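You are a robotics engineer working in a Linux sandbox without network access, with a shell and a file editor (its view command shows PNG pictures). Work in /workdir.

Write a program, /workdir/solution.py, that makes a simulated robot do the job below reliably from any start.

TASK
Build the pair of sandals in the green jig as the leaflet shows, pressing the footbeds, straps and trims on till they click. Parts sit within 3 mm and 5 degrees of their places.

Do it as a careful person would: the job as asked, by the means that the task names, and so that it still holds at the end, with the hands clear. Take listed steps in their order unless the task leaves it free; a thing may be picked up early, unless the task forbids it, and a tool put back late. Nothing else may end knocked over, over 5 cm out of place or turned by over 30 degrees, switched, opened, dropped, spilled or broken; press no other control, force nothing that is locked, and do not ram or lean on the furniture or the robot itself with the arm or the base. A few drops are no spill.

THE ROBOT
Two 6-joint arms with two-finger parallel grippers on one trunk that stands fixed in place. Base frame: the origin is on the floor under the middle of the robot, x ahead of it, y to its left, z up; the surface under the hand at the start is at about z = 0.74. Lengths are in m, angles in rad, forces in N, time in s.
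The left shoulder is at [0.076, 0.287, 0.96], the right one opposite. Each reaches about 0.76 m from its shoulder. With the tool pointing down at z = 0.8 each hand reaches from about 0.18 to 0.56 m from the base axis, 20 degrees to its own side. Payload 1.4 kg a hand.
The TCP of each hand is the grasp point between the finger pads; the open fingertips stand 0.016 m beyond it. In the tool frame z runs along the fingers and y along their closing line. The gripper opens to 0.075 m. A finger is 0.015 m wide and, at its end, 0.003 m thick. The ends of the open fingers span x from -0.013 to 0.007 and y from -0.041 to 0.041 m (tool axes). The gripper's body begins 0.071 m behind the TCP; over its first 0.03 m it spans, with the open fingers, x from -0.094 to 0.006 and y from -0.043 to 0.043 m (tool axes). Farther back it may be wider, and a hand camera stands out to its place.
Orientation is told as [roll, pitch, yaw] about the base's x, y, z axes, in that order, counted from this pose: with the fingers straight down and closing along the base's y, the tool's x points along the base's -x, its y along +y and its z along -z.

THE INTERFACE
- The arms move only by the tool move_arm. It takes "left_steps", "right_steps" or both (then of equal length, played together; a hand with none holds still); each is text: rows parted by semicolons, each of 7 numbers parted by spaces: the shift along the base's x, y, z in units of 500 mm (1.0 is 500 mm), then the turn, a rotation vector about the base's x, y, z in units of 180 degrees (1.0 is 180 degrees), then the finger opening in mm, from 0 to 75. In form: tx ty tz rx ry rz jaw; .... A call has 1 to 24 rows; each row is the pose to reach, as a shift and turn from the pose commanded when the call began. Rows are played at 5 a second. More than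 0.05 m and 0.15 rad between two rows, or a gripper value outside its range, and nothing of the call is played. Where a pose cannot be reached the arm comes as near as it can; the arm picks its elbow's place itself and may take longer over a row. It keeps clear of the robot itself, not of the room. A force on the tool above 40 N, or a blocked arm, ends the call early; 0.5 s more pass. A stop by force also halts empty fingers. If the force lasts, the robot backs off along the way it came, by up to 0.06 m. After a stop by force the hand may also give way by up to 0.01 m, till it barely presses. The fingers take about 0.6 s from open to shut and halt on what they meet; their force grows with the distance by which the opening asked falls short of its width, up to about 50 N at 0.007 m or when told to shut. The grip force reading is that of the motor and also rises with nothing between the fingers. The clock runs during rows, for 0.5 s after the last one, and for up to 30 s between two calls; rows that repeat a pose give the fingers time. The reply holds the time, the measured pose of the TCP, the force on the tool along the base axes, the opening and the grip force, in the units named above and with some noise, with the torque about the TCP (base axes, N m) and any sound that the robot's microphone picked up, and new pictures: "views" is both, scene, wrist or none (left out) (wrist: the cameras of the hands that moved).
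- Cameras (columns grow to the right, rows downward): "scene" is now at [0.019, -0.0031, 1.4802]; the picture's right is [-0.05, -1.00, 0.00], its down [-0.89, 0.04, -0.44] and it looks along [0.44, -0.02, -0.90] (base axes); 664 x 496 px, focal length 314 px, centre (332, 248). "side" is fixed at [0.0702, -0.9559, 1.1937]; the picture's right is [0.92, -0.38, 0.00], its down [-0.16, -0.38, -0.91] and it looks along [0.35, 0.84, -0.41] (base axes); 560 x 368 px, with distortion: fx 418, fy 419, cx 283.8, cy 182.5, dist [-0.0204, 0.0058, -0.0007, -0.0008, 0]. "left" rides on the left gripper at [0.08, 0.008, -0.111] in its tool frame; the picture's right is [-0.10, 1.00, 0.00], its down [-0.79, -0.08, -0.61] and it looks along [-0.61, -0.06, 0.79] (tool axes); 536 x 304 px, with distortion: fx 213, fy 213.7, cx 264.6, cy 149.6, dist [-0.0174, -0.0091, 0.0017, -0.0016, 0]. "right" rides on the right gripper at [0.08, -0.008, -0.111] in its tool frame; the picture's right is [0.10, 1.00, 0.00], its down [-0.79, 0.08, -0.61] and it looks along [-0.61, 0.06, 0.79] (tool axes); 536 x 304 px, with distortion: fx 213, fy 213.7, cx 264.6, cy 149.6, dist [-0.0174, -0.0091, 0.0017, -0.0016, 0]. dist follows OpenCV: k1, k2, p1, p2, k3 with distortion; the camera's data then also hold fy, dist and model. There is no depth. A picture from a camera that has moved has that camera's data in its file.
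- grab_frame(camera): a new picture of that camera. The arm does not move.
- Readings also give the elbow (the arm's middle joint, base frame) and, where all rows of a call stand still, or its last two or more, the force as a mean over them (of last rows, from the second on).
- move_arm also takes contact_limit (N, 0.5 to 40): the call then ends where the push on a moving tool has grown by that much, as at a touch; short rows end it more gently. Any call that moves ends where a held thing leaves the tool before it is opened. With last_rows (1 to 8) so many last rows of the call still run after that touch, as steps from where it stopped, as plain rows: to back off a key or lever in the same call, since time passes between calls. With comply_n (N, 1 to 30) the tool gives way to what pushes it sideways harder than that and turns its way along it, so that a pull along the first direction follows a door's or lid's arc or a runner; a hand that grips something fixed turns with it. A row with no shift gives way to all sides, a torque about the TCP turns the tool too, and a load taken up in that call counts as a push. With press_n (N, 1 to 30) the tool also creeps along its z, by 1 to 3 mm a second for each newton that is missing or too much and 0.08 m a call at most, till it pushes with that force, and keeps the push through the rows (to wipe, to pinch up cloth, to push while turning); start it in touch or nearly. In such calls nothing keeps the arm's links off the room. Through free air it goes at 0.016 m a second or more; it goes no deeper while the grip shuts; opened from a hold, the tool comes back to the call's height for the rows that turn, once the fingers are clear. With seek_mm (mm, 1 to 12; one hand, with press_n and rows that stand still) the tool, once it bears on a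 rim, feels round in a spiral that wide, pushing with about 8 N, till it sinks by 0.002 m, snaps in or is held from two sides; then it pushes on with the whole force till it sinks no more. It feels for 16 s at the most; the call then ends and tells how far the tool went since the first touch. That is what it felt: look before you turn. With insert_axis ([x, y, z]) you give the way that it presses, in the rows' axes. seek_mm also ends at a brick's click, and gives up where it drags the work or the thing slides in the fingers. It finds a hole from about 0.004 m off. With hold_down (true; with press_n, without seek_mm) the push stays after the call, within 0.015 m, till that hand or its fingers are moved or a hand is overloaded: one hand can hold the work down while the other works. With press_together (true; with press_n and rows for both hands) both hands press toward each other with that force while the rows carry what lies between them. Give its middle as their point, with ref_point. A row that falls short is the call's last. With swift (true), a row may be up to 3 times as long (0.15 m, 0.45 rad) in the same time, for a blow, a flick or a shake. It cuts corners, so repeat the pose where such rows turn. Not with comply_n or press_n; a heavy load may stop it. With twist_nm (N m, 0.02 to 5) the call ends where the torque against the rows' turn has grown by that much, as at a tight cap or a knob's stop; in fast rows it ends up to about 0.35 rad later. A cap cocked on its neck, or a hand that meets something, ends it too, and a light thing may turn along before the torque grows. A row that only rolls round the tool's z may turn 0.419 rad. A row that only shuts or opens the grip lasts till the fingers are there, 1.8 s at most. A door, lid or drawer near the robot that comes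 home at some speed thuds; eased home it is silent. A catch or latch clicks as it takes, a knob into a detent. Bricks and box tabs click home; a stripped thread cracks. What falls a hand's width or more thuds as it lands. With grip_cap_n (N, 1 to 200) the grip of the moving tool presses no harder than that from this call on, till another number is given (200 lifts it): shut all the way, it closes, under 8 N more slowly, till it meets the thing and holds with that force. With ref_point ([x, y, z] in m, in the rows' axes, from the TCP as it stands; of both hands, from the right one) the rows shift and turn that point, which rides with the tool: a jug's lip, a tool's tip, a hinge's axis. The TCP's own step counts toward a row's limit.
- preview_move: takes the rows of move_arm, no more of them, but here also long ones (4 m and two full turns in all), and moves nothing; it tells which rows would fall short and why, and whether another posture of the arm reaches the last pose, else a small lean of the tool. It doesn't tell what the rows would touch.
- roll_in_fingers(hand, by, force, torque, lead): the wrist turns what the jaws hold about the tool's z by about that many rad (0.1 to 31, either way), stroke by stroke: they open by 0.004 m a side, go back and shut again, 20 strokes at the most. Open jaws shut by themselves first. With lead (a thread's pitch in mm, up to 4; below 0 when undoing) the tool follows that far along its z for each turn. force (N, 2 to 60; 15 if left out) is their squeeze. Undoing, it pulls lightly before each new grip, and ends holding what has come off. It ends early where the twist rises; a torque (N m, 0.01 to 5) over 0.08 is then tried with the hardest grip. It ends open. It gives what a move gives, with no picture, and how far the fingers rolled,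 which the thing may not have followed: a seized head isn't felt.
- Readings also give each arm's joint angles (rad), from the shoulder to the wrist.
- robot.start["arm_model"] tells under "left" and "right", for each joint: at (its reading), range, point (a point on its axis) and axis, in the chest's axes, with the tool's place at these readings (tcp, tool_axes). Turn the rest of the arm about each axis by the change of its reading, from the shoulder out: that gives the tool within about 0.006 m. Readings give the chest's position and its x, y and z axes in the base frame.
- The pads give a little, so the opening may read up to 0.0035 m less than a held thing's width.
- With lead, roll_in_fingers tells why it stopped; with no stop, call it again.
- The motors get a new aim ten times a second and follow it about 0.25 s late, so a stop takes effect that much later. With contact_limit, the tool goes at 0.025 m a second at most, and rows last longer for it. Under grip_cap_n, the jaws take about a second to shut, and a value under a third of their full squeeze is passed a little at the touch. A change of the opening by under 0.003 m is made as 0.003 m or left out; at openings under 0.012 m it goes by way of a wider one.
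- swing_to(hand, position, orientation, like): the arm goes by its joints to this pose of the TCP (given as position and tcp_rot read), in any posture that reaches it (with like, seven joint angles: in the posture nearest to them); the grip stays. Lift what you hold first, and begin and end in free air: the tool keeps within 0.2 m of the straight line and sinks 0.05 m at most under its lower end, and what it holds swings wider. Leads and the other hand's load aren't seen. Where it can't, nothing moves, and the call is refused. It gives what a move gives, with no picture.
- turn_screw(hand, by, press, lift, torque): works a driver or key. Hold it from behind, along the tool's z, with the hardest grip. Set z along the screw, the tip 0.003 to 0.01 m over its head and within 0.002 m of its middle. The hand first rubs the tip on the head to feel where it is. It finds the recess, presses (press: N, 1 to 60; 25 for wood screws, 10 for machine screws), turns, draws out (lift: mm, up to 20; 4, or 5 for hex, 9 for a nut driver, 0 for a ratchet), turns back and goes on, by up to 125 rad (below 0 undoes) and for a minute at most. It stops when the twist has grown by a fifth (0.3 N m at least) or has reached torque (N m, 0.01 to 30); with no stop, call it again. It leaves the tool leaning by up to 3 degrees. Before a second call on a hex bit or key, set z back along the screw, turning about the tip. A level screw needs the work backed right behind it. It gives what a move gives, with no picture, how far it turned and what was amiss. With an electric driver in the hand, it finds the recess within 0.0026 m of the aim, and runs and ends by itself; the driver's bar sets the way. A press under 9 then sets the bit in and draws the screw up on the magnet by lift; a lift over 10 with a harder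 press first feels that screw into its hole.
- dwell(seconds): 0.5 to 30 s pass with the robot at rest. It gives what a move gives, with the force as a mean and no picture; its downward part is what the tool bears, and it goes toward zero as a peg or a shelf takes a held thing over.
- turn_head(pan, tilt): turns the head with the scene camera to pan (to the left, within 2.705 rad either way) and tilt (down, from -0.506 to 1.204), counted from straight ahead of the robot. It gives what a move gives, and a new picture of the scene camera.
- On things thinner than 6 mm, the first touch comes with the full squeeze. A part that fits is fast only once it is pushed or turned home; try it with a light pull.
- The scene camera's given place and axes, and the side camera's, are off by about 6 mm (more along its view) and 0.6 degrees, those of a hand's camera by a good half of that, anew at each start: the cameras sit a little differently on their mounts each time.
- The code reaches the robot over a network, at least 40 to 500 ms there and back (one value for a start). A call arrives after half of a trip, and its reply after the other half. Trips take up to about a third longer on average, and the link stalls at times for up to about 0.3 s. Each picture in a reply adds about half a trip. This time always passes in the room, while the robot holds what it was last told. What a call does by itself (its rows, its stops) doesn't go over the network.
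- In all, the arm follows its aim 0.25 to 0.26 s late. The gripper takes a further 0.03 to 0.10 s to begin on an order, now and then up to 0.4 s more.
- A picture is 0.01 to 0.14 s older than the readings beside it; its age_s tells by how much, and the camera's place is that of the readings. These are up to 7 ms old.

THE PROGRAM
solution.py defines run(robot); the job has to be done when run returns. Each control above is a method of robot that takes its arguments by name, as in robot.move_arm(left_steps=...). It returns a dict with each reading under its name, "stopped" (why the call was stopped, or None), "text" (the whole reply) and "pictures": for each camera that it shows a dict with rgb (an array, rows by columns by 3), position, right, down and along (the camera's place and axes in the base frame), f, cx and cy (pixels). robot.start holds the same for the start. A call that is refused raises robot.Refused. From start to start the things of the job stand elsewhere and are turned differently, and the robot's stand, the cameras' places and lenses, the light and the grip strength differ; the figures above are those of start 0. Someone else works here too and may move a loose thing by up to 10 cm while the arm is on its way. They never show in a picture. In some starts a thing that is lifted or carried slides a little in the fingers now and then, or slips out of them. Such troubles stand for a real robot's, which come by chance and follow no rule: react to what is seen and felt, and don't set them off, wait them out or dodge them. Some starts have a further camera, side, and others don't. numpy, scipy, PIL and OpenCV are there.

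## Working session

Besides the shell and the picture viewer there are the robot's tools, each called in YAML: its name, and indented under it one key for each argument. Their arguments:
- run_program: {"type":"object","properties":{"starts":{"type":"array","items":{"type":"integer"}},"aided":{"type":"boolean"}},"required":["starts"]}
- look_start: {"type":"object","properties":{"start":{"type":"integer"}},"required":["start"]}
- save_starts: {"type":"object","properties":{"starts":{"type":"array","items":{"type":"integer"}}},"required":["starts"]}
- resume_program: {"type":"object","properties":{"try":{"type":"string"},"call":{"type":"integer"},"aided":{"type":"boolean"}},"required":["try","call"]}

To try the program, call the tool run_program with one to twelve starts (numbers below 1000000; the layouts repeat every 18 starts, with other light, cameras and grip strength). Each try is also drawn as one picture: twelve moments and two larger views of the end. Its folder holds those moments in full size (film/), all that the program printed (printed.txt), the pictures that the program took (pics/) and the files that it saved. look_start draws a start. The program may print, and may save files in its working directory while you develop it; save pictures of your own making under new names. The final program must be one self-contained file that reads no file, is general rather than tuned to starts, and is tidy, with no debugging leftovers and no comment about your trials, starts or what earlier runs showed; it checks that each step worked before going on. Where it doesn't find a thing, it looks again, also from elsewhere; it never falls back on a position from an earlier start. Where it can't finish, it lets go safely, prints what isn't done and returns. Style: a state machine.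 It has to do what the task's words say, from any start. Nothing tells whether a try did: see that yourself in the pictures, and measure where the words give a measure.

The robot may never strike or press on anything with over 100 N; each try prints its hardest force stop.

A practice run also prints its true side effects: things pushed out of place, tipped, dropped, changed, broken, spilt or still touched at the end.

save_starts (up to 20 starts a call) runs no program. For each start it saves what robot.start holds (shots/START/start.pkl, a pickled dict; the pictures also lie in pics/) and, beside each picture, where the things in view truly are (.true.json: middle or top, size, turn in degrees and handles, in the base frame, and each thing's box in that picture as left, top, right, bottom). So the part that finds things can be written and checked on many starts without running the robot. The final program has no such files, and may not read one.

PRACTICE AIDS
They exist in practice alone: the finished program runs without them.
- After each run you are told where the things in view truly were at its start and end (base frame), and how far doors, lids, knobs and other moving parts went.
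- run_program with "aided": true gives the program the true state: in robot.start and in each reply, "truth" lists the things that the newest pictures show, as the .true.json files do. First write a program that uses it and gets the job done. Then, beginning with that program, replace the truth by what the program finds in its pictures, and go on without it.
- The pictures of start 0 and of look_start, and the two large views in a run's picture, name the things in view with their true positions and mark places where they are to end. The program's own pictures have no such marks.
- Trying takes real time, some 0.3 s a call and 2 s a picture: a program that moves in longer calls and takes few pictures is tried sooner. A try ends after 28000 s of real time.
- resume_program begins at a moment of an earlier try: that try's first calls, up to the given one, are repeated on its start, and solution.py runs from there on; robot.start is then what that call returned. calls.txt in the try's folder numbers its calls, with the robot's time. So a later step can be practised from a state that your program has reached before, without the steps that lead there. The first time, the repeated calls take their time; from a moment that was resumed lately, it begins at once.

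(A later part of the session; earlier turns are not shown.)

View /workdir/v/a.png

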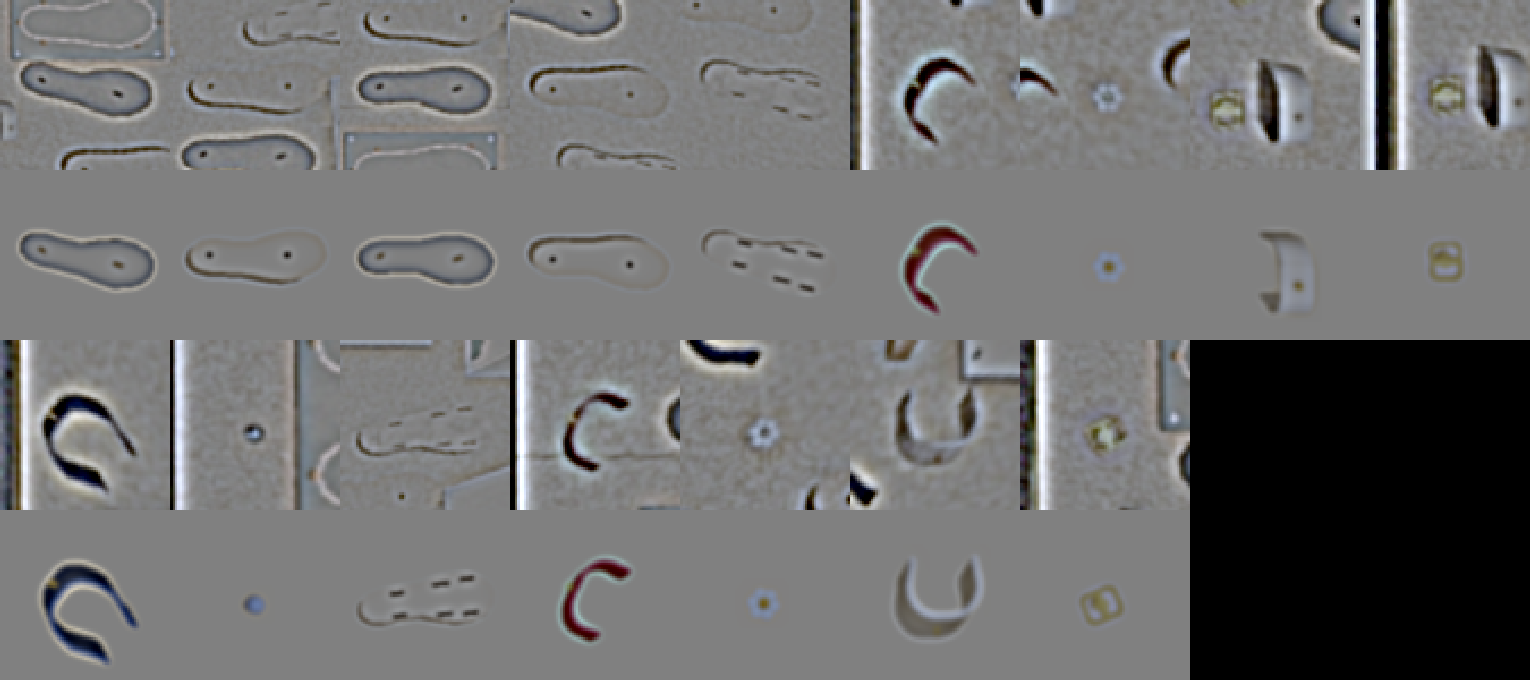

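```bash
cd /workdir && wc -l src/*.py x/*.py && cat src/a_geometry.py src/b_kinematics.py src/c_mesh.py
```

```text
    81 src/a_geometry.py
    70 src/b_kinematics.py
   107 src/c_mesh.py
   137 src/d_parts.py
   240 src/e_vision.py
   129 src/f_finder.py
   243 src/g_arm.py
    57 x/ba1.py
    31 x/ba2.py
    37 x/c1.py
    23 x/c2.py
    37 x/c3.py
    35 x/cv0.py
    13 x/d1.py
    36 x/dev.py
    11 x/e1.py
    43 x/e2.py
    42 x/e3.py
    53 x/e4.py
    54 x/e5.py
   132 x/e6.py
    14 x/e7.py
    21 x/j1.py
    11 x/k5.py
    14 x/k6.py
    20 x/k7.py
    41 x/kin1.py
    29 x/kin2.py
    32 x/kin3.py
    31 x/kin4.py
    17 x/lay.py
    69 x/lib0.py
    19 x/p1.py
    17 x/p2.py
    25 x/s1.py
    18 x/s2.py
     7 x/s3.py
    18 x/s4.py
    15 x/s5.py
    17 x/s6.py
    36 x/s7.py
    43 x/s8.py
    69 x/sf.py
     4 x/t1.py
    13 x/t2.py
    16 x/t3.py
    16 x/t4.py
  2243 total
import functools
import itertools
from dataclasses import dataclass, field
from typing import NamedTuple

import cv2
import numpy as np
from scipy import ndimage
from scipy.spatial import cKDTree
from scipy.spatial.transform import Rotation

cv2.setNumThreads(1)

MM = 0.001
DEG = np.pi / 180
TABLE = 0.74
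SIDES = (1, -1)
NAMES = {1: "left", -1: "right"}


# ---------------------------------------------------------------- rigid motions

def pose(rotation=np.eye(3), position=(0, 0, 0)):
    matrix = np.eye(4)
    matrix[:3, :3] = rotation
    matrix[:3, 3] = position
    return matrix


def shift(x=0.0, y=0.0, z=0.0):
    return pose(position=(x, y, z))


def turn(x=0.0, y=0.0, z=0.0):
    """The turn about a rotation vector, as a pose."""
    return pose(cv2.Rodrigues(np.array([x, y, z], float))[0])


def invert(matrix):
    return pose(matrix[:3, :3].T, -matrix[:3, :3].T @ matrix[:3, 3])


def apply(matrix, points):
    return np.asarray(points) @ matrix[:3, :3].T + matrix[:3, 3]


def from_vector(vector):
    return shift(*vector[:3]) @ turn(*vector[3:])


def to_vector(matrix):
    return np.r_[matrix[:3, 3], Rotation.from_matrix(matrix[:3, :3]).as_rotvec()]


def offset(start, end):
    """Shift and rotation vector from one pose to another, in the base axes."""
    return np.r_[end[:3, 3] - start[:3, 3], to_vector(end @ invert(start))[3:]]


def displaced(start, vector):
    """The pose shifted, and turned about its own origin, in the base axes."""
    return pose(turn(*vector[3:])[:3, :3] @ start[:3, :3], start[:3, 3] + vector[:3])


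def heading(matrix):
    return np.arctan2(matrix[1, 0], matrix[0, 0])


def norm(vectors):
    return np.linalg.norm(vectors, axis=-1)


def spread(shifts, turns):
    """Uncertainty of a pose along and about its own axes, in mm and degrees."""
    return np.diag(np.r_[np.broadcast_to(shifts, 3) * MM, np.broadcast_to(turns, 3) * DEG])


def reframe(matrix):
    """Maps small motions told in the frame `matrix` to the frame that `matrix` is told in."""
    rotation, position = matrix[:3, :3], matrix[:3, 3]
    return np.block([[rotation, np.cross(position, rotation.T).T], [np.zeros((3, 3)), rotation]])


# ---------------------------------------------------------------- the arm's geometry

LINKS = np.array([(0.06, 0.3, 0.96), (0.02, 0, 0), (0, 0, 0.264), (0.245, 0, 0.06), (0.074, 0, 0), (0, 0, 0)])
JOINT_AXES = np.eye(3)[[2, 1, 1, 1, 2, 0]]
FLANGE = pose([[0, 0, 1], [0, 1, 0], [-1, 0, 0]], (0.1663, 0, -0.044))
LOWEST = np.array([-2.58, -1.536, -1.536, -1.536, -1.536, -2.059])
HIGHEST = np.array([2.58, 2.059, 1.483, 1.536, 1.536, 2.059])
STRAIGHT_ELBOW = np.arctan2(0.06, 0.245) - np.pi / 2
MASSES = np.array([1.47, 0.98, 0.47, 0.4, 0.7])
STIFFNESS = np.array([80, 80, 80, 10, 10, 10])
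DOWNWARD = turn(y=np.pi)


def chain(side, joints):
    """The tool's pose, the joints' places and their axes; `joints` may hold many postures."""
    joints = np.asarray(joints)
    frame = np.broadcast_to(np.eye(4), (*joints.shape[:-1], 4, 4))
    places, axes = [], []
    for link, axis, angle in zip(LINKS * (1, side, 1), JOINT_AXES, np.moveaxis(joints, -1, 0)):
        cross = np.pad(np.cross(np.eye(3), axis), (0, 1))
        sine, cosine = np.sin(angle)[..., None, None], np.cos(angle)[..., None, None]
        frame = frame @ (shift(*link) + sine * cross + (1 - cosine) * (cross @ cross))
        places.append(frame[..., :3, 3])
        axes.append(frame[..., :3, :3] @ axis)
    return frame @ FLANGE, np.stack(places, -2), np.stack(axes, -2)


def solve(side, tool):
    """The joint angles for one or many poses of the tool; out of reach, the elbow is straight."""
    frame = tool @ invert(FLANGE)
    x, y, z = np.moveaxis(frame[..., :3, 3] - LINKS[0] * (1, side, 1), -1, 0)
    azimuth = np.arctan2(y, x)
    cosine, sine = np.cos(azimuth)[..., None], np.sin(azimuth)[..., None]
    outward = cosine * frame[..., 0, :3] + sine * frame[..., 1, :3]
    sideways = cosine * frame[..., 1, :3] - sine * frame[..., 0, :3]
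    pitch = np.arctan2(-frame[..., 2, 0], outward[..., 0])
    reach = np.hypot(x, y) - LINKS[1, 0] - LINKS[4, 0] * np.cos(pitch)
    rise = z + LINKS[4, 0] * np.sin(pitch)
    upper, lower = norm(LINKS[2:4])
    bend = np.arccos(np.clip((reach ** 2 + rise ** 2 - upper ** 2 - lower ** 2) / (2 * upper * lower), -1, 1))
    shoulder = np.arctan2(reach, rise) - np.arctan2(lower * np.sin(bend), upper + lower * np.cos(bend))
    elbow = bend + STRAIGHT_ELBOW
    return np.stack([azimuth, shoulder, elbow, pitch - shoulder - elbow, np.arcsin(np.clip(sideways[..., 0], -1, 1)),
                     np.arctan2(-sideways[..., 2], sideways[..., 1])], -1)


def leeway(joints):
    """How far a posture is from the joints' limits and from a straight elbow, in rad."""
    limits = np.minimum(joints - LOWEST, HIGHEST - joints).min(-1)
    return np.minimum(limits, (joints[..., 2] - STRAIGHT_ELBOW - 0.4) / 2)


def screws(side, joints):
    """Shift of the base origin and turn that each joint gives the hand, as columns."""
    _, places, axes = chain(side, joints)
    return np.c_[np.cross(places, axes), axes].T


def torques(side, joints, point, force):
    """What a force at a point does about each joint."""
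    return np.r_[force, np.cross(point, force)] @ screws(side, joints)


def weight_torques(side, joints):
    tool, places, axes = chain(side, joints)
    centres = np.vstack([(places[1:5] + places[2:]) / 2, apply(tool, (-0.035, 0, -0.1))])
    moments = np.cross(centres[None] - places[:, None], (0, 0, -9.81)) * MASSES[:, None]
    return np.triu(np.einsum("jkc,jc->jk", moments, axes), -1).sum(1)


# ---------------------------------------------------------------- surfaces

class Shape:
    """A triangle mesh with a colour for each face, made of lofts and flat marks."""

    def __init__(self, pieces, shiny=False):
        self.channel_weights = (0.1, 1, 1) if shiny else (1, 1, 1)
        points, faces, colours = [], [], []
        for vertices, triangles, material in pieces:
            faces.append(np.array(triangles) + sum(map(len, points)))
            points.append(vertices)
            colours += [COLOURS[material]] * len(triangles)
        self.points, self.faces = np.vstack(points), np.vstack(faces)
        self.colours = np.array(colours)
        corners = self.points[self.faces]
        normals = np.cross(corners[:, 1] - corners[:, 0], corners[:, 2] - corners[:, 0])
        self.normals = normals / np.maximum(norm(normals), 1e-15)[:, None]
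        owners = {}
        for index, face in enumerate(self.faces.tolist()):
            for pair in zip(face, face[1:] + face[:1]):
                owners.setdefault(tuple(sorted(pair)), []).append(index)
        self.edges = np.array(list(owners))
        self.edge_faces = np.array([(found[0], found[-1]) for found in owners.values()])
        first, second = self.edge_faces.T
        self.sharp = (first == second) | ((self.normals[first] * self.normals[second]).sum(1) < 0.6)

    def shades(self, placement):
        """Each face's colour, lit from above, as a share of the bench's colour."""
        rise = (self.normals @ placement[2, :3])[:, None]
        top, wall = self.colours[:, 0], self.colours[:, 1]
        return np.where(rise > 0, wall + (top - wall) * rise, wall * (1 + 0.3 * rise))


def fan(ring):
    """Triangles that fill a simple polygon in the xy plane, by clipping its ears."""
    def area(a, b, c):
        return (b[0] - a[0]) * (c[1] - a[1]) - (b[1] - a[1]) * (c[0] - a[0])

    left = list(range(len(ring)))
    sense = np.sign(sum(area(ring[0], a, b) for a, b in zip(ring[1:], ring[2:])))
    triangles = []
    while len(left) > 3:
        for k in range(len(left)):
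            ear = [left[k - 1], left[k], left[(k + 1) % len(left)]]
            a, b, c = ring[ear]
            if sense * area(a, b, c) > 0 and not any(
                    min(sense * area(*side, ring[i]) for side in ((a, b), (b, c), (c, a))) > 0
                    for i in left if i not in ear):
                break
        triangles.append(ear)
        left.remove(ear[1])
    return np.array(triangles + [left])


def loft(rings, material, capped=True):
    """A solid through rings of equally many points, given in mm."""
    rings = np.array(rings, float) * MM
    count, size = rings.shape[:2]
    cap = fan(rings[0]) if size > 4 else np.array([[0, 1, 2], [0, 2, 3]])
    triangles = [*cap[:, ::-1], *(cap + (count - 1) * size)] if capped else []
    for ring, k in itertools.product(range(count - 1), range(size)):
        a, b = ring * size + k, ring * size + (k + 1) % size
        triangles += [(a, b, b + size), (a, b + size, a + size)]
    points, triangles = rings.reshape(-1, 3), np.array(triangles)
    inside_out = np.linalg.det(points[triangles]).sum() < 0
    return points, triangles[:, ::-1] if inside_out else triangles, material


def level(outline, height):
    return np.c_[outline, np.full(len(outline), height)]


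def prism(outline, bottom, top, material):
    return loft([level(outline, bottom), level(outline, top)], material)


def mark(outline, height, material):
    """A flat patch that faces up, just over a surface."""
    points = level(outline, height + 0.05) * MM
    triangles = fan(points)
    a, b, c = points[triangles[0]]
    return points, triangles if np.cross(b - a, c - a)[2] > 0 else triangles[:, ::-1], material


def circle(radius, centre=(0, 0), corners=12):
    angles = np.arange(corners) * 2 * np.pi / corners
    return np.c_[np.cos(angles), np.sin(angles)] * radius + centre


def rectangle(x0, x1, y0, y1):
    return np.array([(x0, y0), (x1, y0), (x1, y1), (x0, y1)], float)


def turned_solid(profile, centre, material, corners=12):
    """A solid of revolution from (radius, height) pairs."""
    return loft([level(circle(r, centre, corners), z) for r, z in profile], material)


def border(line, width, closed=False):
    """The line moved to its right by `width`, with mitred corners."""
    ends = (line[-1], line[0]) if closed else (2 * line[0] - line[1], 2 * line[-1] - line[-2])
    steps = np.diff(np.vstack([ends[0], line, ends[1]]), axis=0)
    normals = steps[:, ::-1] * (1, -1) / norm(steps)[:, None]
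    mitres = (normals[1:] + normals[:-1]) / (1 + (normals[1:] * normals[:-1]).sum(1))[:, None]
    return line + mitres * np.reshape(width, (-1, 1))
```

```bash
cd /workdir && cat src/d_parts.py src/e_vision.py
```

```text
# ---------------------------------------------------------------- the parts, in mm
# A part's frame: x toward the toe, y to the left, z up from its underside, as it sits in the sandal.

COLOURS = {
    "jig": ((0.55, 0.72, 0.90), (0.25, 0.30, 0.33)),
    "line": ((1.02, 1.20, 1.55), (1.02, 1.20, 1.55)),
    "brass": ((0.90, 0.85, 0.55), (0.62, 0.52, 0.27)),
    "steel": ((0.80, 0.92, 1.25), (0.45, 0.45, 0.50)),
    "outsole": ((0.34, 0.38, 0.47), (0.18, 0.17, 0.15)),
    "cork": ((0.94, 0.86, 0.75), (0.53, 0.44, 0.32)),
    "footbed": ((0.99, 0.96, 0.94), (0.60, 0.52, 0.43)),
    "hole": ((0.22, 0.17, 0.12), (0.22, 0.17, 0.12)),
    "toe": ((0.74, 0.35, 0.47), (0.53, 0.27, 0.25)),
    "instep": ((1.10, 1.17, 1.35), (0.67, 0.64, 0.59)),
    "ankle": ((0.38, 0.48, 0.80), (0.25, 0.28, 0.38)),
    "petal": ((0.98, 1.12, 1.42), (0.62, 0.62, 0.70)),
    "gripper": ((0.36, 0.40, 0.52), (0.27, 0.27, 0.31)),
}

SOLE = np.array([(117.5, 0.0), (112.8, 13.7), (100.8, 26.7), (79.6, 37.6), (51.7, 43.2), (23.6, 40.4), (-11.6, 33.0),
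                 (-47.0, 30.3), (-79.8, 29.3), (-100.8, 23.8), (-112.7, 14.5), (-117.5, 0.0), (-112.5, -14.4),
                 (-100.9, -23.7), (-79.7, -28.2), (-46.8, -24.5), (-11.8, -23.7), (23.7, -35.5), (51.8, -42.0),
                 (80.1, -40.6), (100.7, -33.5), (112.7, -19.5)])

SOLE_HEIGHTS = {"outsole": 9, "cork": 20, "footbed": 10.5}
PEGS = ((49, 0), (-84.4, 0))
PINS = ((123.4, 0), (85, 40.8), (85, -45.2), (-80.2, 35), (-80.2, -33.9), (-123.4, 0))
SANDAL_SPACING = 58.1
PLATE = 8


class Strap(NamedTuple):
    """Where along the sandal it stands, its width, and the middle line of one leg."""
    station: float
    band: float
    tab: float
    wide: float
    shoulder: float
    crown: float


STRAPS = {"toe": Strap(71.9, 24, 30.1, 30.8, 16.5, 35.6), "instep": Strap(26.1, 26, 26.8, 30.1, 24.8, 51.5),
          "ankle": Strap(-51.5, 22, 19.6, 29.7, 34, 69.6)}
TAB, WALL, POST = 7.6, 3, 4.8
TRIMS = {"flower": "toe", "buckle": "instep", "dome": "ankle"}
KINDS = (*SOLE_HEIGHTS, *STRAPS, *TRIMS)
SYMMETRY = dict(zip(KINDS, (1, 1, 1, 2, 2, 2, 6, 2, 24)))

# Cross sections of a finger: tool z, then inner and outer y beyond the opening, then x of its back and front.
FINGER = np.array([(15.8, 0.15, 2.85, -4.9, 5.7), (2.7, 0.1, 5.15, -16.8, 5.75), (-11.5, 1.05, 7.4, -30.2, 6.05),
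                   (-47.2, 2.75, 22.2, -60.2, 6.2), (-62, 4.2, 22, -62, 6.2)])


def sole_shape(kind, side):
    height = SOLE_HEIGHTS[kind]
    pieces = [prism(SOLE * (1, side), 0, height, kind)]
    if kind == "outsole":
        pieces += [turned_solid([(3.8, height), (3.8, 33.5), (2.8, 35)], peg, kind, 8) for peg in PEGS]
    elif kind == "cork":
        pieces += [mark(circle(4.5, peg), height, "hole") for peg in PEGS]
    else:
        for strap, leg in itertools.product(STRAPS.values(), SIDES):
            slot = rectangle(-0.6 - strap.band / 2, 0.6 + strap.band / 2, -2.1, 2.1)
            pieces.append(mark(slot + (strap.station, leg * strap.tab), height, "hole"))
    return Shape(pieces)


def strap_shape(kind):
    _, band, tab, wide, shoulder, crown = STRAPS[kind]
    angles = np.linspace(0, np.pi / 2, 6)
    arch = np.c_[7.6 + (wide - 7.6) * np.cos(angles), shoulder + (crown - shoulder) * np.sin(angles)]
    half = np.vstack([[(tab, 0), (tab, 2), (tab, TAB)], arch])
    line = np.vstack([half, half[::-1] * (-1, 1)])
    taper = np.r_[0.4, np.ones(len(line) - 2), 0.4]
    outer, inner = border(line, taper * WALL / 2), border(line, -taper * WALL / 2)
    rings = [[(-x, *a), (x, *a), (x, *b), (-x, *b)] for x, a, b in zip(band / 2 - 1 + taper, outer, inner)]
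    top = crown + WALL / 2
    return Shape([loft(rings, kind), prism(circle(2.2, corners=8), top, top + POST, "brass")])


def ball(radius, half_height, centre, material):
    angles = np.radians([-70, -35, 0, 35, 70])
    profile = np.c_[radius * np.cos(angles), centre[2] + half_height * np.sin(angles)]
    return turned_solid(profile, centre[:2], material, 10)


def trim_shape(kind):
    if kind == "flower":
        petals = [ball(4.85, 2, (y, x, 5.5), "petal") for x, y in circle(9.35, corners=6)]
        return Shape([*petals, prism(circle(7), 0, 5.5, "petal"), ball(4.2, 3, (0, 0, 7), "brass")])
    if kind == "buckle":
        corners = np.array([(1, 1), (-1, 1), (-1, -1), (1, -1)]) * (7, 9.5)
        path = np.vstack([circle(5.5, corner)[(3 * k + np.arange(4)) % 12] for k, corner in enumerate(corners)])
        rings = [level(border(path, 1.8 * np.sin(angle), True), 7 - 1.8 * np.cos(angle))
                 for angle in np.linspace(0, 2 * np.pi, 9)]
        return Shape([loft(rings, "brass", False), prism(circle(7.2), 0, 5.6, "brass"),
                      prism(rectangle(-12.5, 12.5, -2.7, 2.7), 5.6, 8.5, "brass")], shiny=True)
    angles = np.radians([0, 25, 50, 75])
    profile = [(7.5, 0), (7.5, 5.9), *np.c_[8 * np.cos(angles), 6 + 6 * np.sin(angles)]]
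    return Shape([turned_solid(profile, (0, 0), "steel", 16)], shiny=True)


@functools.cache
def shape_of(kind, side):
    return sole_shape(kind, side) if kind in SOLE_HEIGHTS else strap_shape(kind) if kind in STRAPS else trim_shape(kind)


def jig_shape():
    pieces = [prism(rectangle(-134.8, 134.8, -124.8, 124.8), -PLATE, 0, "jig")]
    for side in SIDES:
        outline = SOLE * 1.004 + (0, SANDAL_SPACING)
        pieces += [mark(border(outline, 0.75, True) * (1, side), 0, "line"),
                   mark(border(outline, -0.4, True) * (1, side), 0.05, "jig")]
        pieces += [prism(circle(3.65, (x, (y + SANDAL_SPACING) * side), 8), 0, 5, "brass") for x, y in PINS]
        pieces += [mark(circle(4, (123 * end, 113 * side), 8), 1, "line") for end in SIDES]
    return Shape(pieces)


JIG = jig_shape()
FINGERS = {leg: Shape([loft([level(rectangle(back, front, leg * inner, leg * outer), z)
                             for z, inner, outer, back, front in FINGER], "gripper")]) for leg in SIDES}


def fingers(tool, opening):
    return [(FINGERS[leg], tool @ shift(y=leg * opening / 2)) for leg in SIDES]


def seat(kind, side):
    """Where a part belongs, in the jig's frame."""
    if kind in TRIMS:
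        return seat(TRIMS[kind], side) @ shift(z=(STRAPS[TRIMS[kind]].crown + WALL / 2) * MM)
    if kind in STRAPS:
        return seat("footbed", side) @ shift(STRAPS[kind].station * MM, 0, (SOLE_HEIGHTS["footbed"] - TAB) * MM)
    below = sum(SOLE_HEIGHTS[layer] for layer in KINDS[:KINDS.index(kind)])
    return shift(0, side * SANDAL_SPACING * MM, below * MM)


# ---------------------------------------------------------------- fitting shapes to pictures

STEP = 0.5
TEMPLATE = np.arange(-3.25, 3.3, STEP)
CHANNELS = np.array([[1, 1, 1], [6, -6, 0], [0, 6, -6]]) / 3


class Picture:
    """One camera picture with its lens, its pose and the gripper parts that stand before it."""

    def __init__(self, data):
        self.rgb = np.asarray(data["rgb"], np.float32)
        self.size = np.array(self.rgb.shape[1::-1])
        self.focal = np.array([data["f"], data.get("fy", data["f"])], float)
        self.centre = np.array([data["cx"], data["cy"]], float)
        self.lens = np.array(data.get("dist", np.zeros(5)), float)
        axes = np.c_[data["right"], data["down"], data["along"]]
        self.pose = pose(Rotation.from_matrix(axes).as_matrix(), data["position"])
        self.blocked = np.zeros(self.rgb.shape[:2], np.uint8)

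    def pixels(self, local):
        """Pixels of points told in the camera's frame."""
        x, y = np.moveaxis(np.clip(local[..., :2] / np.maximum(local[..., 2:], 1e-3), -1.7, 1.7), -1, 0)
        k1, k2, p1, p2, _ = self.lens
        r = np.minimum(x * x + y * y, 2.8)
        gain = 1 + k1 * r + k2 * r * r
        return np.stack([x * gain + 2 * p1 * x * y + p2 * (r + 2 * x * x),
                         y * gain + p1 * (r + 2 * y * y) + 2 * p2 * x * y], -1) * self.focal + self.centre

    def project(self, points):
        return self.pixels(apply(invert(self.pose), points))

    def sees(self, pixels, margin=2):
        inside = ((pixels >= margin) & (pixels <= self.size - 1 - margin)).all(-1)
        u, v = np.moveaxis(np.clip(np.rint(pixels), 0, self.size - 1).astype(int), -1, 0)
        return inside & (self.blocked[v, u] == 0)

    def block(self, points, margin):
        """Leaves out what lies behind the convex hull of these points."""
        local = apply(invert(self.pose), points)
        if (local[:, 2] > 0.02).sum() > 2:
            hull = cv2.convexHull(np.rint(self.pixels(local[local[:, 2] > 0.02])).astype(np.int32))
            cv2.fillConvexPoly(self.blocked, hull, 1)
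            cv2.polylines(self.blocked, [hull], True, 1, 2 * margin + 1)

    def sample(self, pixels):
        grid = pixels.reshape(len(pixels), -1, 2).astype(np.float32)
        values = cv2.remap(self.rgb, grid, None, cv2.INTER_LINEAR, borderMode=cv2.BORDER_REPLICATE)
        return values.reshape(*pixels.shape[:-1], 3)


def cast(camera, bodies, rays):
    """Inverse depth and expected colour along rays (x, y, 1) of a camera; the bench lies behind all."""
    corners, colours = [], []
    for shape, placement in bodies:
        corners.append(apply(invert(camera) @ placement, shape.points)[shape.faces])
        colours.append(shape.shades(placement))
    corners, colours = np.vstack(corners), np.vstack(colours)
    volume = np.linalg.det(corners)
    keep = (volume < -1e-14) & (corners[..., 2].max(1) > 0.01)
    corners, colours, volume = corners[keep], colours[keep], volume[keep]
    flat = corners[..., :2] / np.maximum(corners[..., 2:], 1e-4)
    low, high = flat.min(1), flat.max(1)
    weights = np.cross(np.roll(corners, -1, 1), np.roll(corners, -2, 1)) / volume[:, None, None]
    nearness, seen = np.zeros(len(rays)), np.ones((len(rays), 3))
    cells = np.floor(rays[:, :2] / 0.15) @ (1000, 1)
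    for cell in np.unique(cells):
        chosen = np.flatnonzero(cells == cell)
        bundle = rays[chosen]
        near = np.flatnonzero(((high >= bundle[:, :2].min(0)) & (low <= bundle[:, :2].max(0))).all(1))
        if len(near):
            a, b, c = (bundle @ weights[near, k].T for k in range(3))
            hits = np.where((a >= 0) & (b >= 0) & (c >= 0), a + b + c, 0)
            nearness[chosen] = hits.max(1)
            seen[chosen] = np.where(nearness[chosen, None] > 0, colours[near[hits.argmax(1)]], 1)
    return nearness, seen


class Contour:
    """Points on the visible edges of bodies, and how well the picture shows each edge beside its point."""

    def __init__(self, picture, bodies, others=(), count=350):
        self.picture = picture
        ends, index = self.edges(bodies)
        spans = norm(np.diff(picture.pixels(ends), axis=1)[:, 0])
        total = np.r_[0, np.cumsum(spans)]
        pitch = max(1.5, total[-1] / count)
        marks = np.arange(pitch / 2, total[-1], pitch)
        edge = np.searchsorted(total, marks) - 1
        share = (marks - total[edge]) / spans[edge]
        direction = ends[edge, 1] - ends[edge, 0]
        local = ends[edge, 0] + direction * share[:, None]
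        pixels = picture.pixels(local)
        tangent = picture.pixels(local + direction * 0.01) - pixels
        tangent /= np.maximum(norm(tangent), 1e-9)[:, None]
        self.local, self.pixels, self.normal = local, pixels, tangent[:, ::-1] * (1, -1)
        self.source = np.c_[index[edge], share]
        self.pitch = pitch
        self.keep(picture.sees(pixels, 4) & (local[:, 2] > 0.03) & (norm(tangent) > 0.5))
        if len(self.local):
            self.expect([*bodies, *others])

    def edges(self, bodies):
        ends, index = [], []
        for number, (shape, placement) in enumerate(bodies):
            relative = invert(self.picture.pose) @ placement
            local = apply(relative, shape.points)
            facing = ((shape.normals @ relative[:3, :3].T) * local[shape.faces[:, 0]]).sum(1) < 0
            first, second = facing[shape.edge_faces].T
            drawn = (first != second) | (shape.sharp & first)
            drawn &= local[shape.edges, 2].max(1) > 0.03
            ends.append(local[shape.edges[drawn]])
            index.append(np.c_[np.full(drawn.sum(), number), shape.edges[drawn]])
        return np.vstack(ends), np.vstack(index)

    def keep(self, chosen):
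        for name in ("local", "pixels", "normal", "source"):
            setattr(self, name, getattr(self, name)[chosen])

    def expect(self, bodies):
        """Drops hidden points, and keeps the change of colour that is due across each of the others."""
        rays = self.local / self.local[:, 2:]
        nearness, _ = cast(self.picture.pose, bodies, rays)
        shown = nearness < 1 / (self.local[:, 2] - 1 * MM)
        self.keep(shown)
        across = np.c_[self.normal / self.picture.focal, np.zeros(shown.sum())]
        fans = rays[shown, None] + across[:, None] * TEMPLATE[:, None]
        colours = cast(self.picture.pose, bodies, fans.reshape(-1, 3))[1].reshape(fans.shape)
        slope = ndimage.gaussian_filter1d(colours, 1.0 / STEP, axis=1, order=1, mode="nearest")
        slope /= colours.mean(1, keepdims=True) + 0.05
        trust = np.array([shape.channel_weights for shape, _ in bodies])[self.source[:, 0].astype(int), None]
        weights = (slope @ CHANNELS.T * trust) @ CHANNELS * np.exp(-TEMPLATE ** 2 / 10)[:, None]
        power = (weights * slope).sum((1, 2))
        strong = power > 0.003
        self.keep(strong)
        self.template = weights[strong] / power[strong, None, None]
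        self.worth = power[strong] / (power[strong] + 0.015)

    def search(self, reach):
        """Rates each place across the edges, and finds the edge-like ones to a part of a pixel."""
        half = int(reach / STEP)
        self.places = np.arange(-half, half + 1) * STEP
        wide = np.arange(-half, half + len(TEMPLATE)) * STEP + TEMPLATE[0]
        line = self.pixels[:, None] + self.normal[:, None] * wide[:, None]
        tangent = self.normal[:, None, ::-1] * (1, -1)
        colours = sum(self.picture.sample(line + tangent * k) for k in (-1.2, 0, 1.2)) / 3
        slope = ndimage.gaussian_filter1d(colours, 0.5 / STEP, axis=1, order=1, mode="nearest")
        windows = np.lib.stride_tricks.sliding_window_view(slope, len(TEMPLATE), axis=1)
        response = np.einsum("ntcs,nsc->ntc", windows, self.template)
        light = np.lib.stride_tricks.sliding_window_view(colours, len(TEMPLATE), axis=1).mean(-1) + 10
        clear = np.lib.stride_tricks.sliding_window_view(self.picture.sees(line), len(TEMPLATE), axis=1)
        before, match, after = ((np.roll(response, k, 1) / light).sum(-1) for k in (1, 0, -1))
        self.open = clear[..., 3:-3].all(-1)
        peak = (match > before) & (match >= after) & (match > 0.2) & self.open
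        peak[:, [0, -1]] = False
        self.found = self.places + STEP * np.clip((after - before) / (4 * match - 2 * before - 2 * after + 1e-9), -1, 1)
        self.rating = np.where(peak, np.clip(match / 0.6, 0, 1) * np.clip(3 / np.maximum(match, 1), 0, 1), 0)

    def motion(self, frame):
        """How far each point moves across its edge for small motions of the frame, in pixels."""
        relative = invert(self.picture.pose) @ frame
        arms = apply(invert(relative), self.local)
        slope = np.stack([((self.picture.pixels(self.local + axis * 1e-5) - self.pixels) * self.normal).sum(1)
                          for axis in relative[:3, :3].T], 1) / 1e-5
        return np.c_[slope, np.cross(arms, slope)]


@dataclass
class Estimate:
    """A pose, its uncertainty about its own axes, and the share of its edges that the picture bears out."""
    pose: np.ndarray
    doubt: np.ndarray
    support: float = 0.0
    length: float = 0.0


def settle(slopes, found, rating, worth, start, pull, widths):
    """Robust least squares from `start`: each point goes to the best edge near where it is due."""
    state, rows = start, np.arange(len(slopes))
    for width in widths:
        misses = found - (slopes @ state)[:, None]
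        closeness = rating / (1 + (misses / width) ** 2) ** 2
        best = closeness.argmax(1)
        weights = worth * closeness[rows, best] / max(width, 0.6) ** 2
        information = slopes.T @ (slopes * weights[:, None]) + np.eye(len(state))
        state = np.linalg.solve(information, slopes.T @ (weights * found[rows, best]) + pull)
    agreement = (rating * np.exp(-(found - (slopes @ state)[:, None]) ** 2 / 1.3)).max(1)
    return state, information, agreement


def fit(pictures, bodies, frame, doubt, others=(), rounds=3, count=350):
    """The pose of a frame that carries `bodies`, from its edges in pictures and a prior guess."""
    state = np.zeros(doubt.shape[1])
    information = np.eye(len(state))
    result = Estimate(frame, doubt)
    for attempt in range(rounds):
        placed = [(shape, result.pose @ placement) for shape, placement in bodies]
        contours = [Contour(picture, placed, others, count) for picture in pictures]
        contours = [contour for contour in contours if len(contour.local) > 5]
        if not contours:
            return Estimate(frame, doubt)
        slopes = np.vstack([contour.motion(result.pose) for contour in contours]) @ doubt
        reach = np.clip(2.5 * np.percentile(norm(slopes), 90) + 2, 4, 30) if attempt == 0 else 4
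        for contour in contours:
            contour.search(reach)
        found, rating, worth, clear = (np.concatenate([getattr(contour, name) for contour in contours])
                                       for name in ("found", "rating", "worth", "open"))
        pitch = np.concatenate([np.full(len(contour.local), contour.pitch) for contour in contours])
        worth = worth * np.minimum(pitch, 5) / 5
        starts = best_guesses(slopes, rating, worth, reach) if reach > 4 else [np.zeros(len(state))]
        widths = (2, 1.5, 1, 1, 0.6, 0.6) if attempt == 0 else (1.2, 0.8, 0.6, 0.5, 0.5)
        trials = [settle(slopes, found, rating, worth, start, -state, widths) for start in starts]
        step, information, agreement = max(
            trials, key=lambda trial: trial[2] @ worth - 0.25 * np.sum((state + trial[0]) ** 2))
        state = state + step
        judged = clear[:, clear.shape[1] // 2] * worth
        result = Estimate(frame @ from_vector(doubt @ state), doubt,
                          agreement @ judged / max(judged.sum(), 1e-9), judged.sum() * 5)
    result.doubt = doubt @ np.linalg.cholesky(np.linalg.inv(information))
    return result


def best_guesses(slopes, rating, worth, reach):
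    """Starting points spread over the prior, chosen by how many edges they meet."""
    strengths, directions = np.linalg.svd(slopes / np.sqrt(len(slopes)), full_matrices=False)[1:]
    loose = directions[strengths > 0.7]
    guesses = np.random.default_rng(0).normal(size=(min(3000, 12 ** len(loose) + 20), len(loose))) * 1.2 @ loose
    guesses[0] = 0
    width = np.clip(reach / 8, 1.0, 3.0)
    soft = np.minimum(ndimage.gaussian_filter1d(rating, width / STEP, axis=1) * 2.5 * width / STEP, 1)
    soft = np.pad(soft - soft.mean(1, keepdims=True), ((0, 0), (1, 1)))
    columns = np.clip(np.rint(guesses @ slopes.T / STEP).astype(int) + soft.shape[1] // 2, 0, soft.shape[1] - 1)
    scores = soft[np.arange(len(slopes)), columns] @ worth - 0.25 * (guesses ** 2).sum(1)
    chosen = [guesses[0]]
    for guess in guesses[np.argsort(-scores)[:60]]:
        if len(chosen) < 7 and all(np.std(slopes @ (guess - other)) > 1.5 for other in chosen):
            chosen.append(guess)
    return chosen
```

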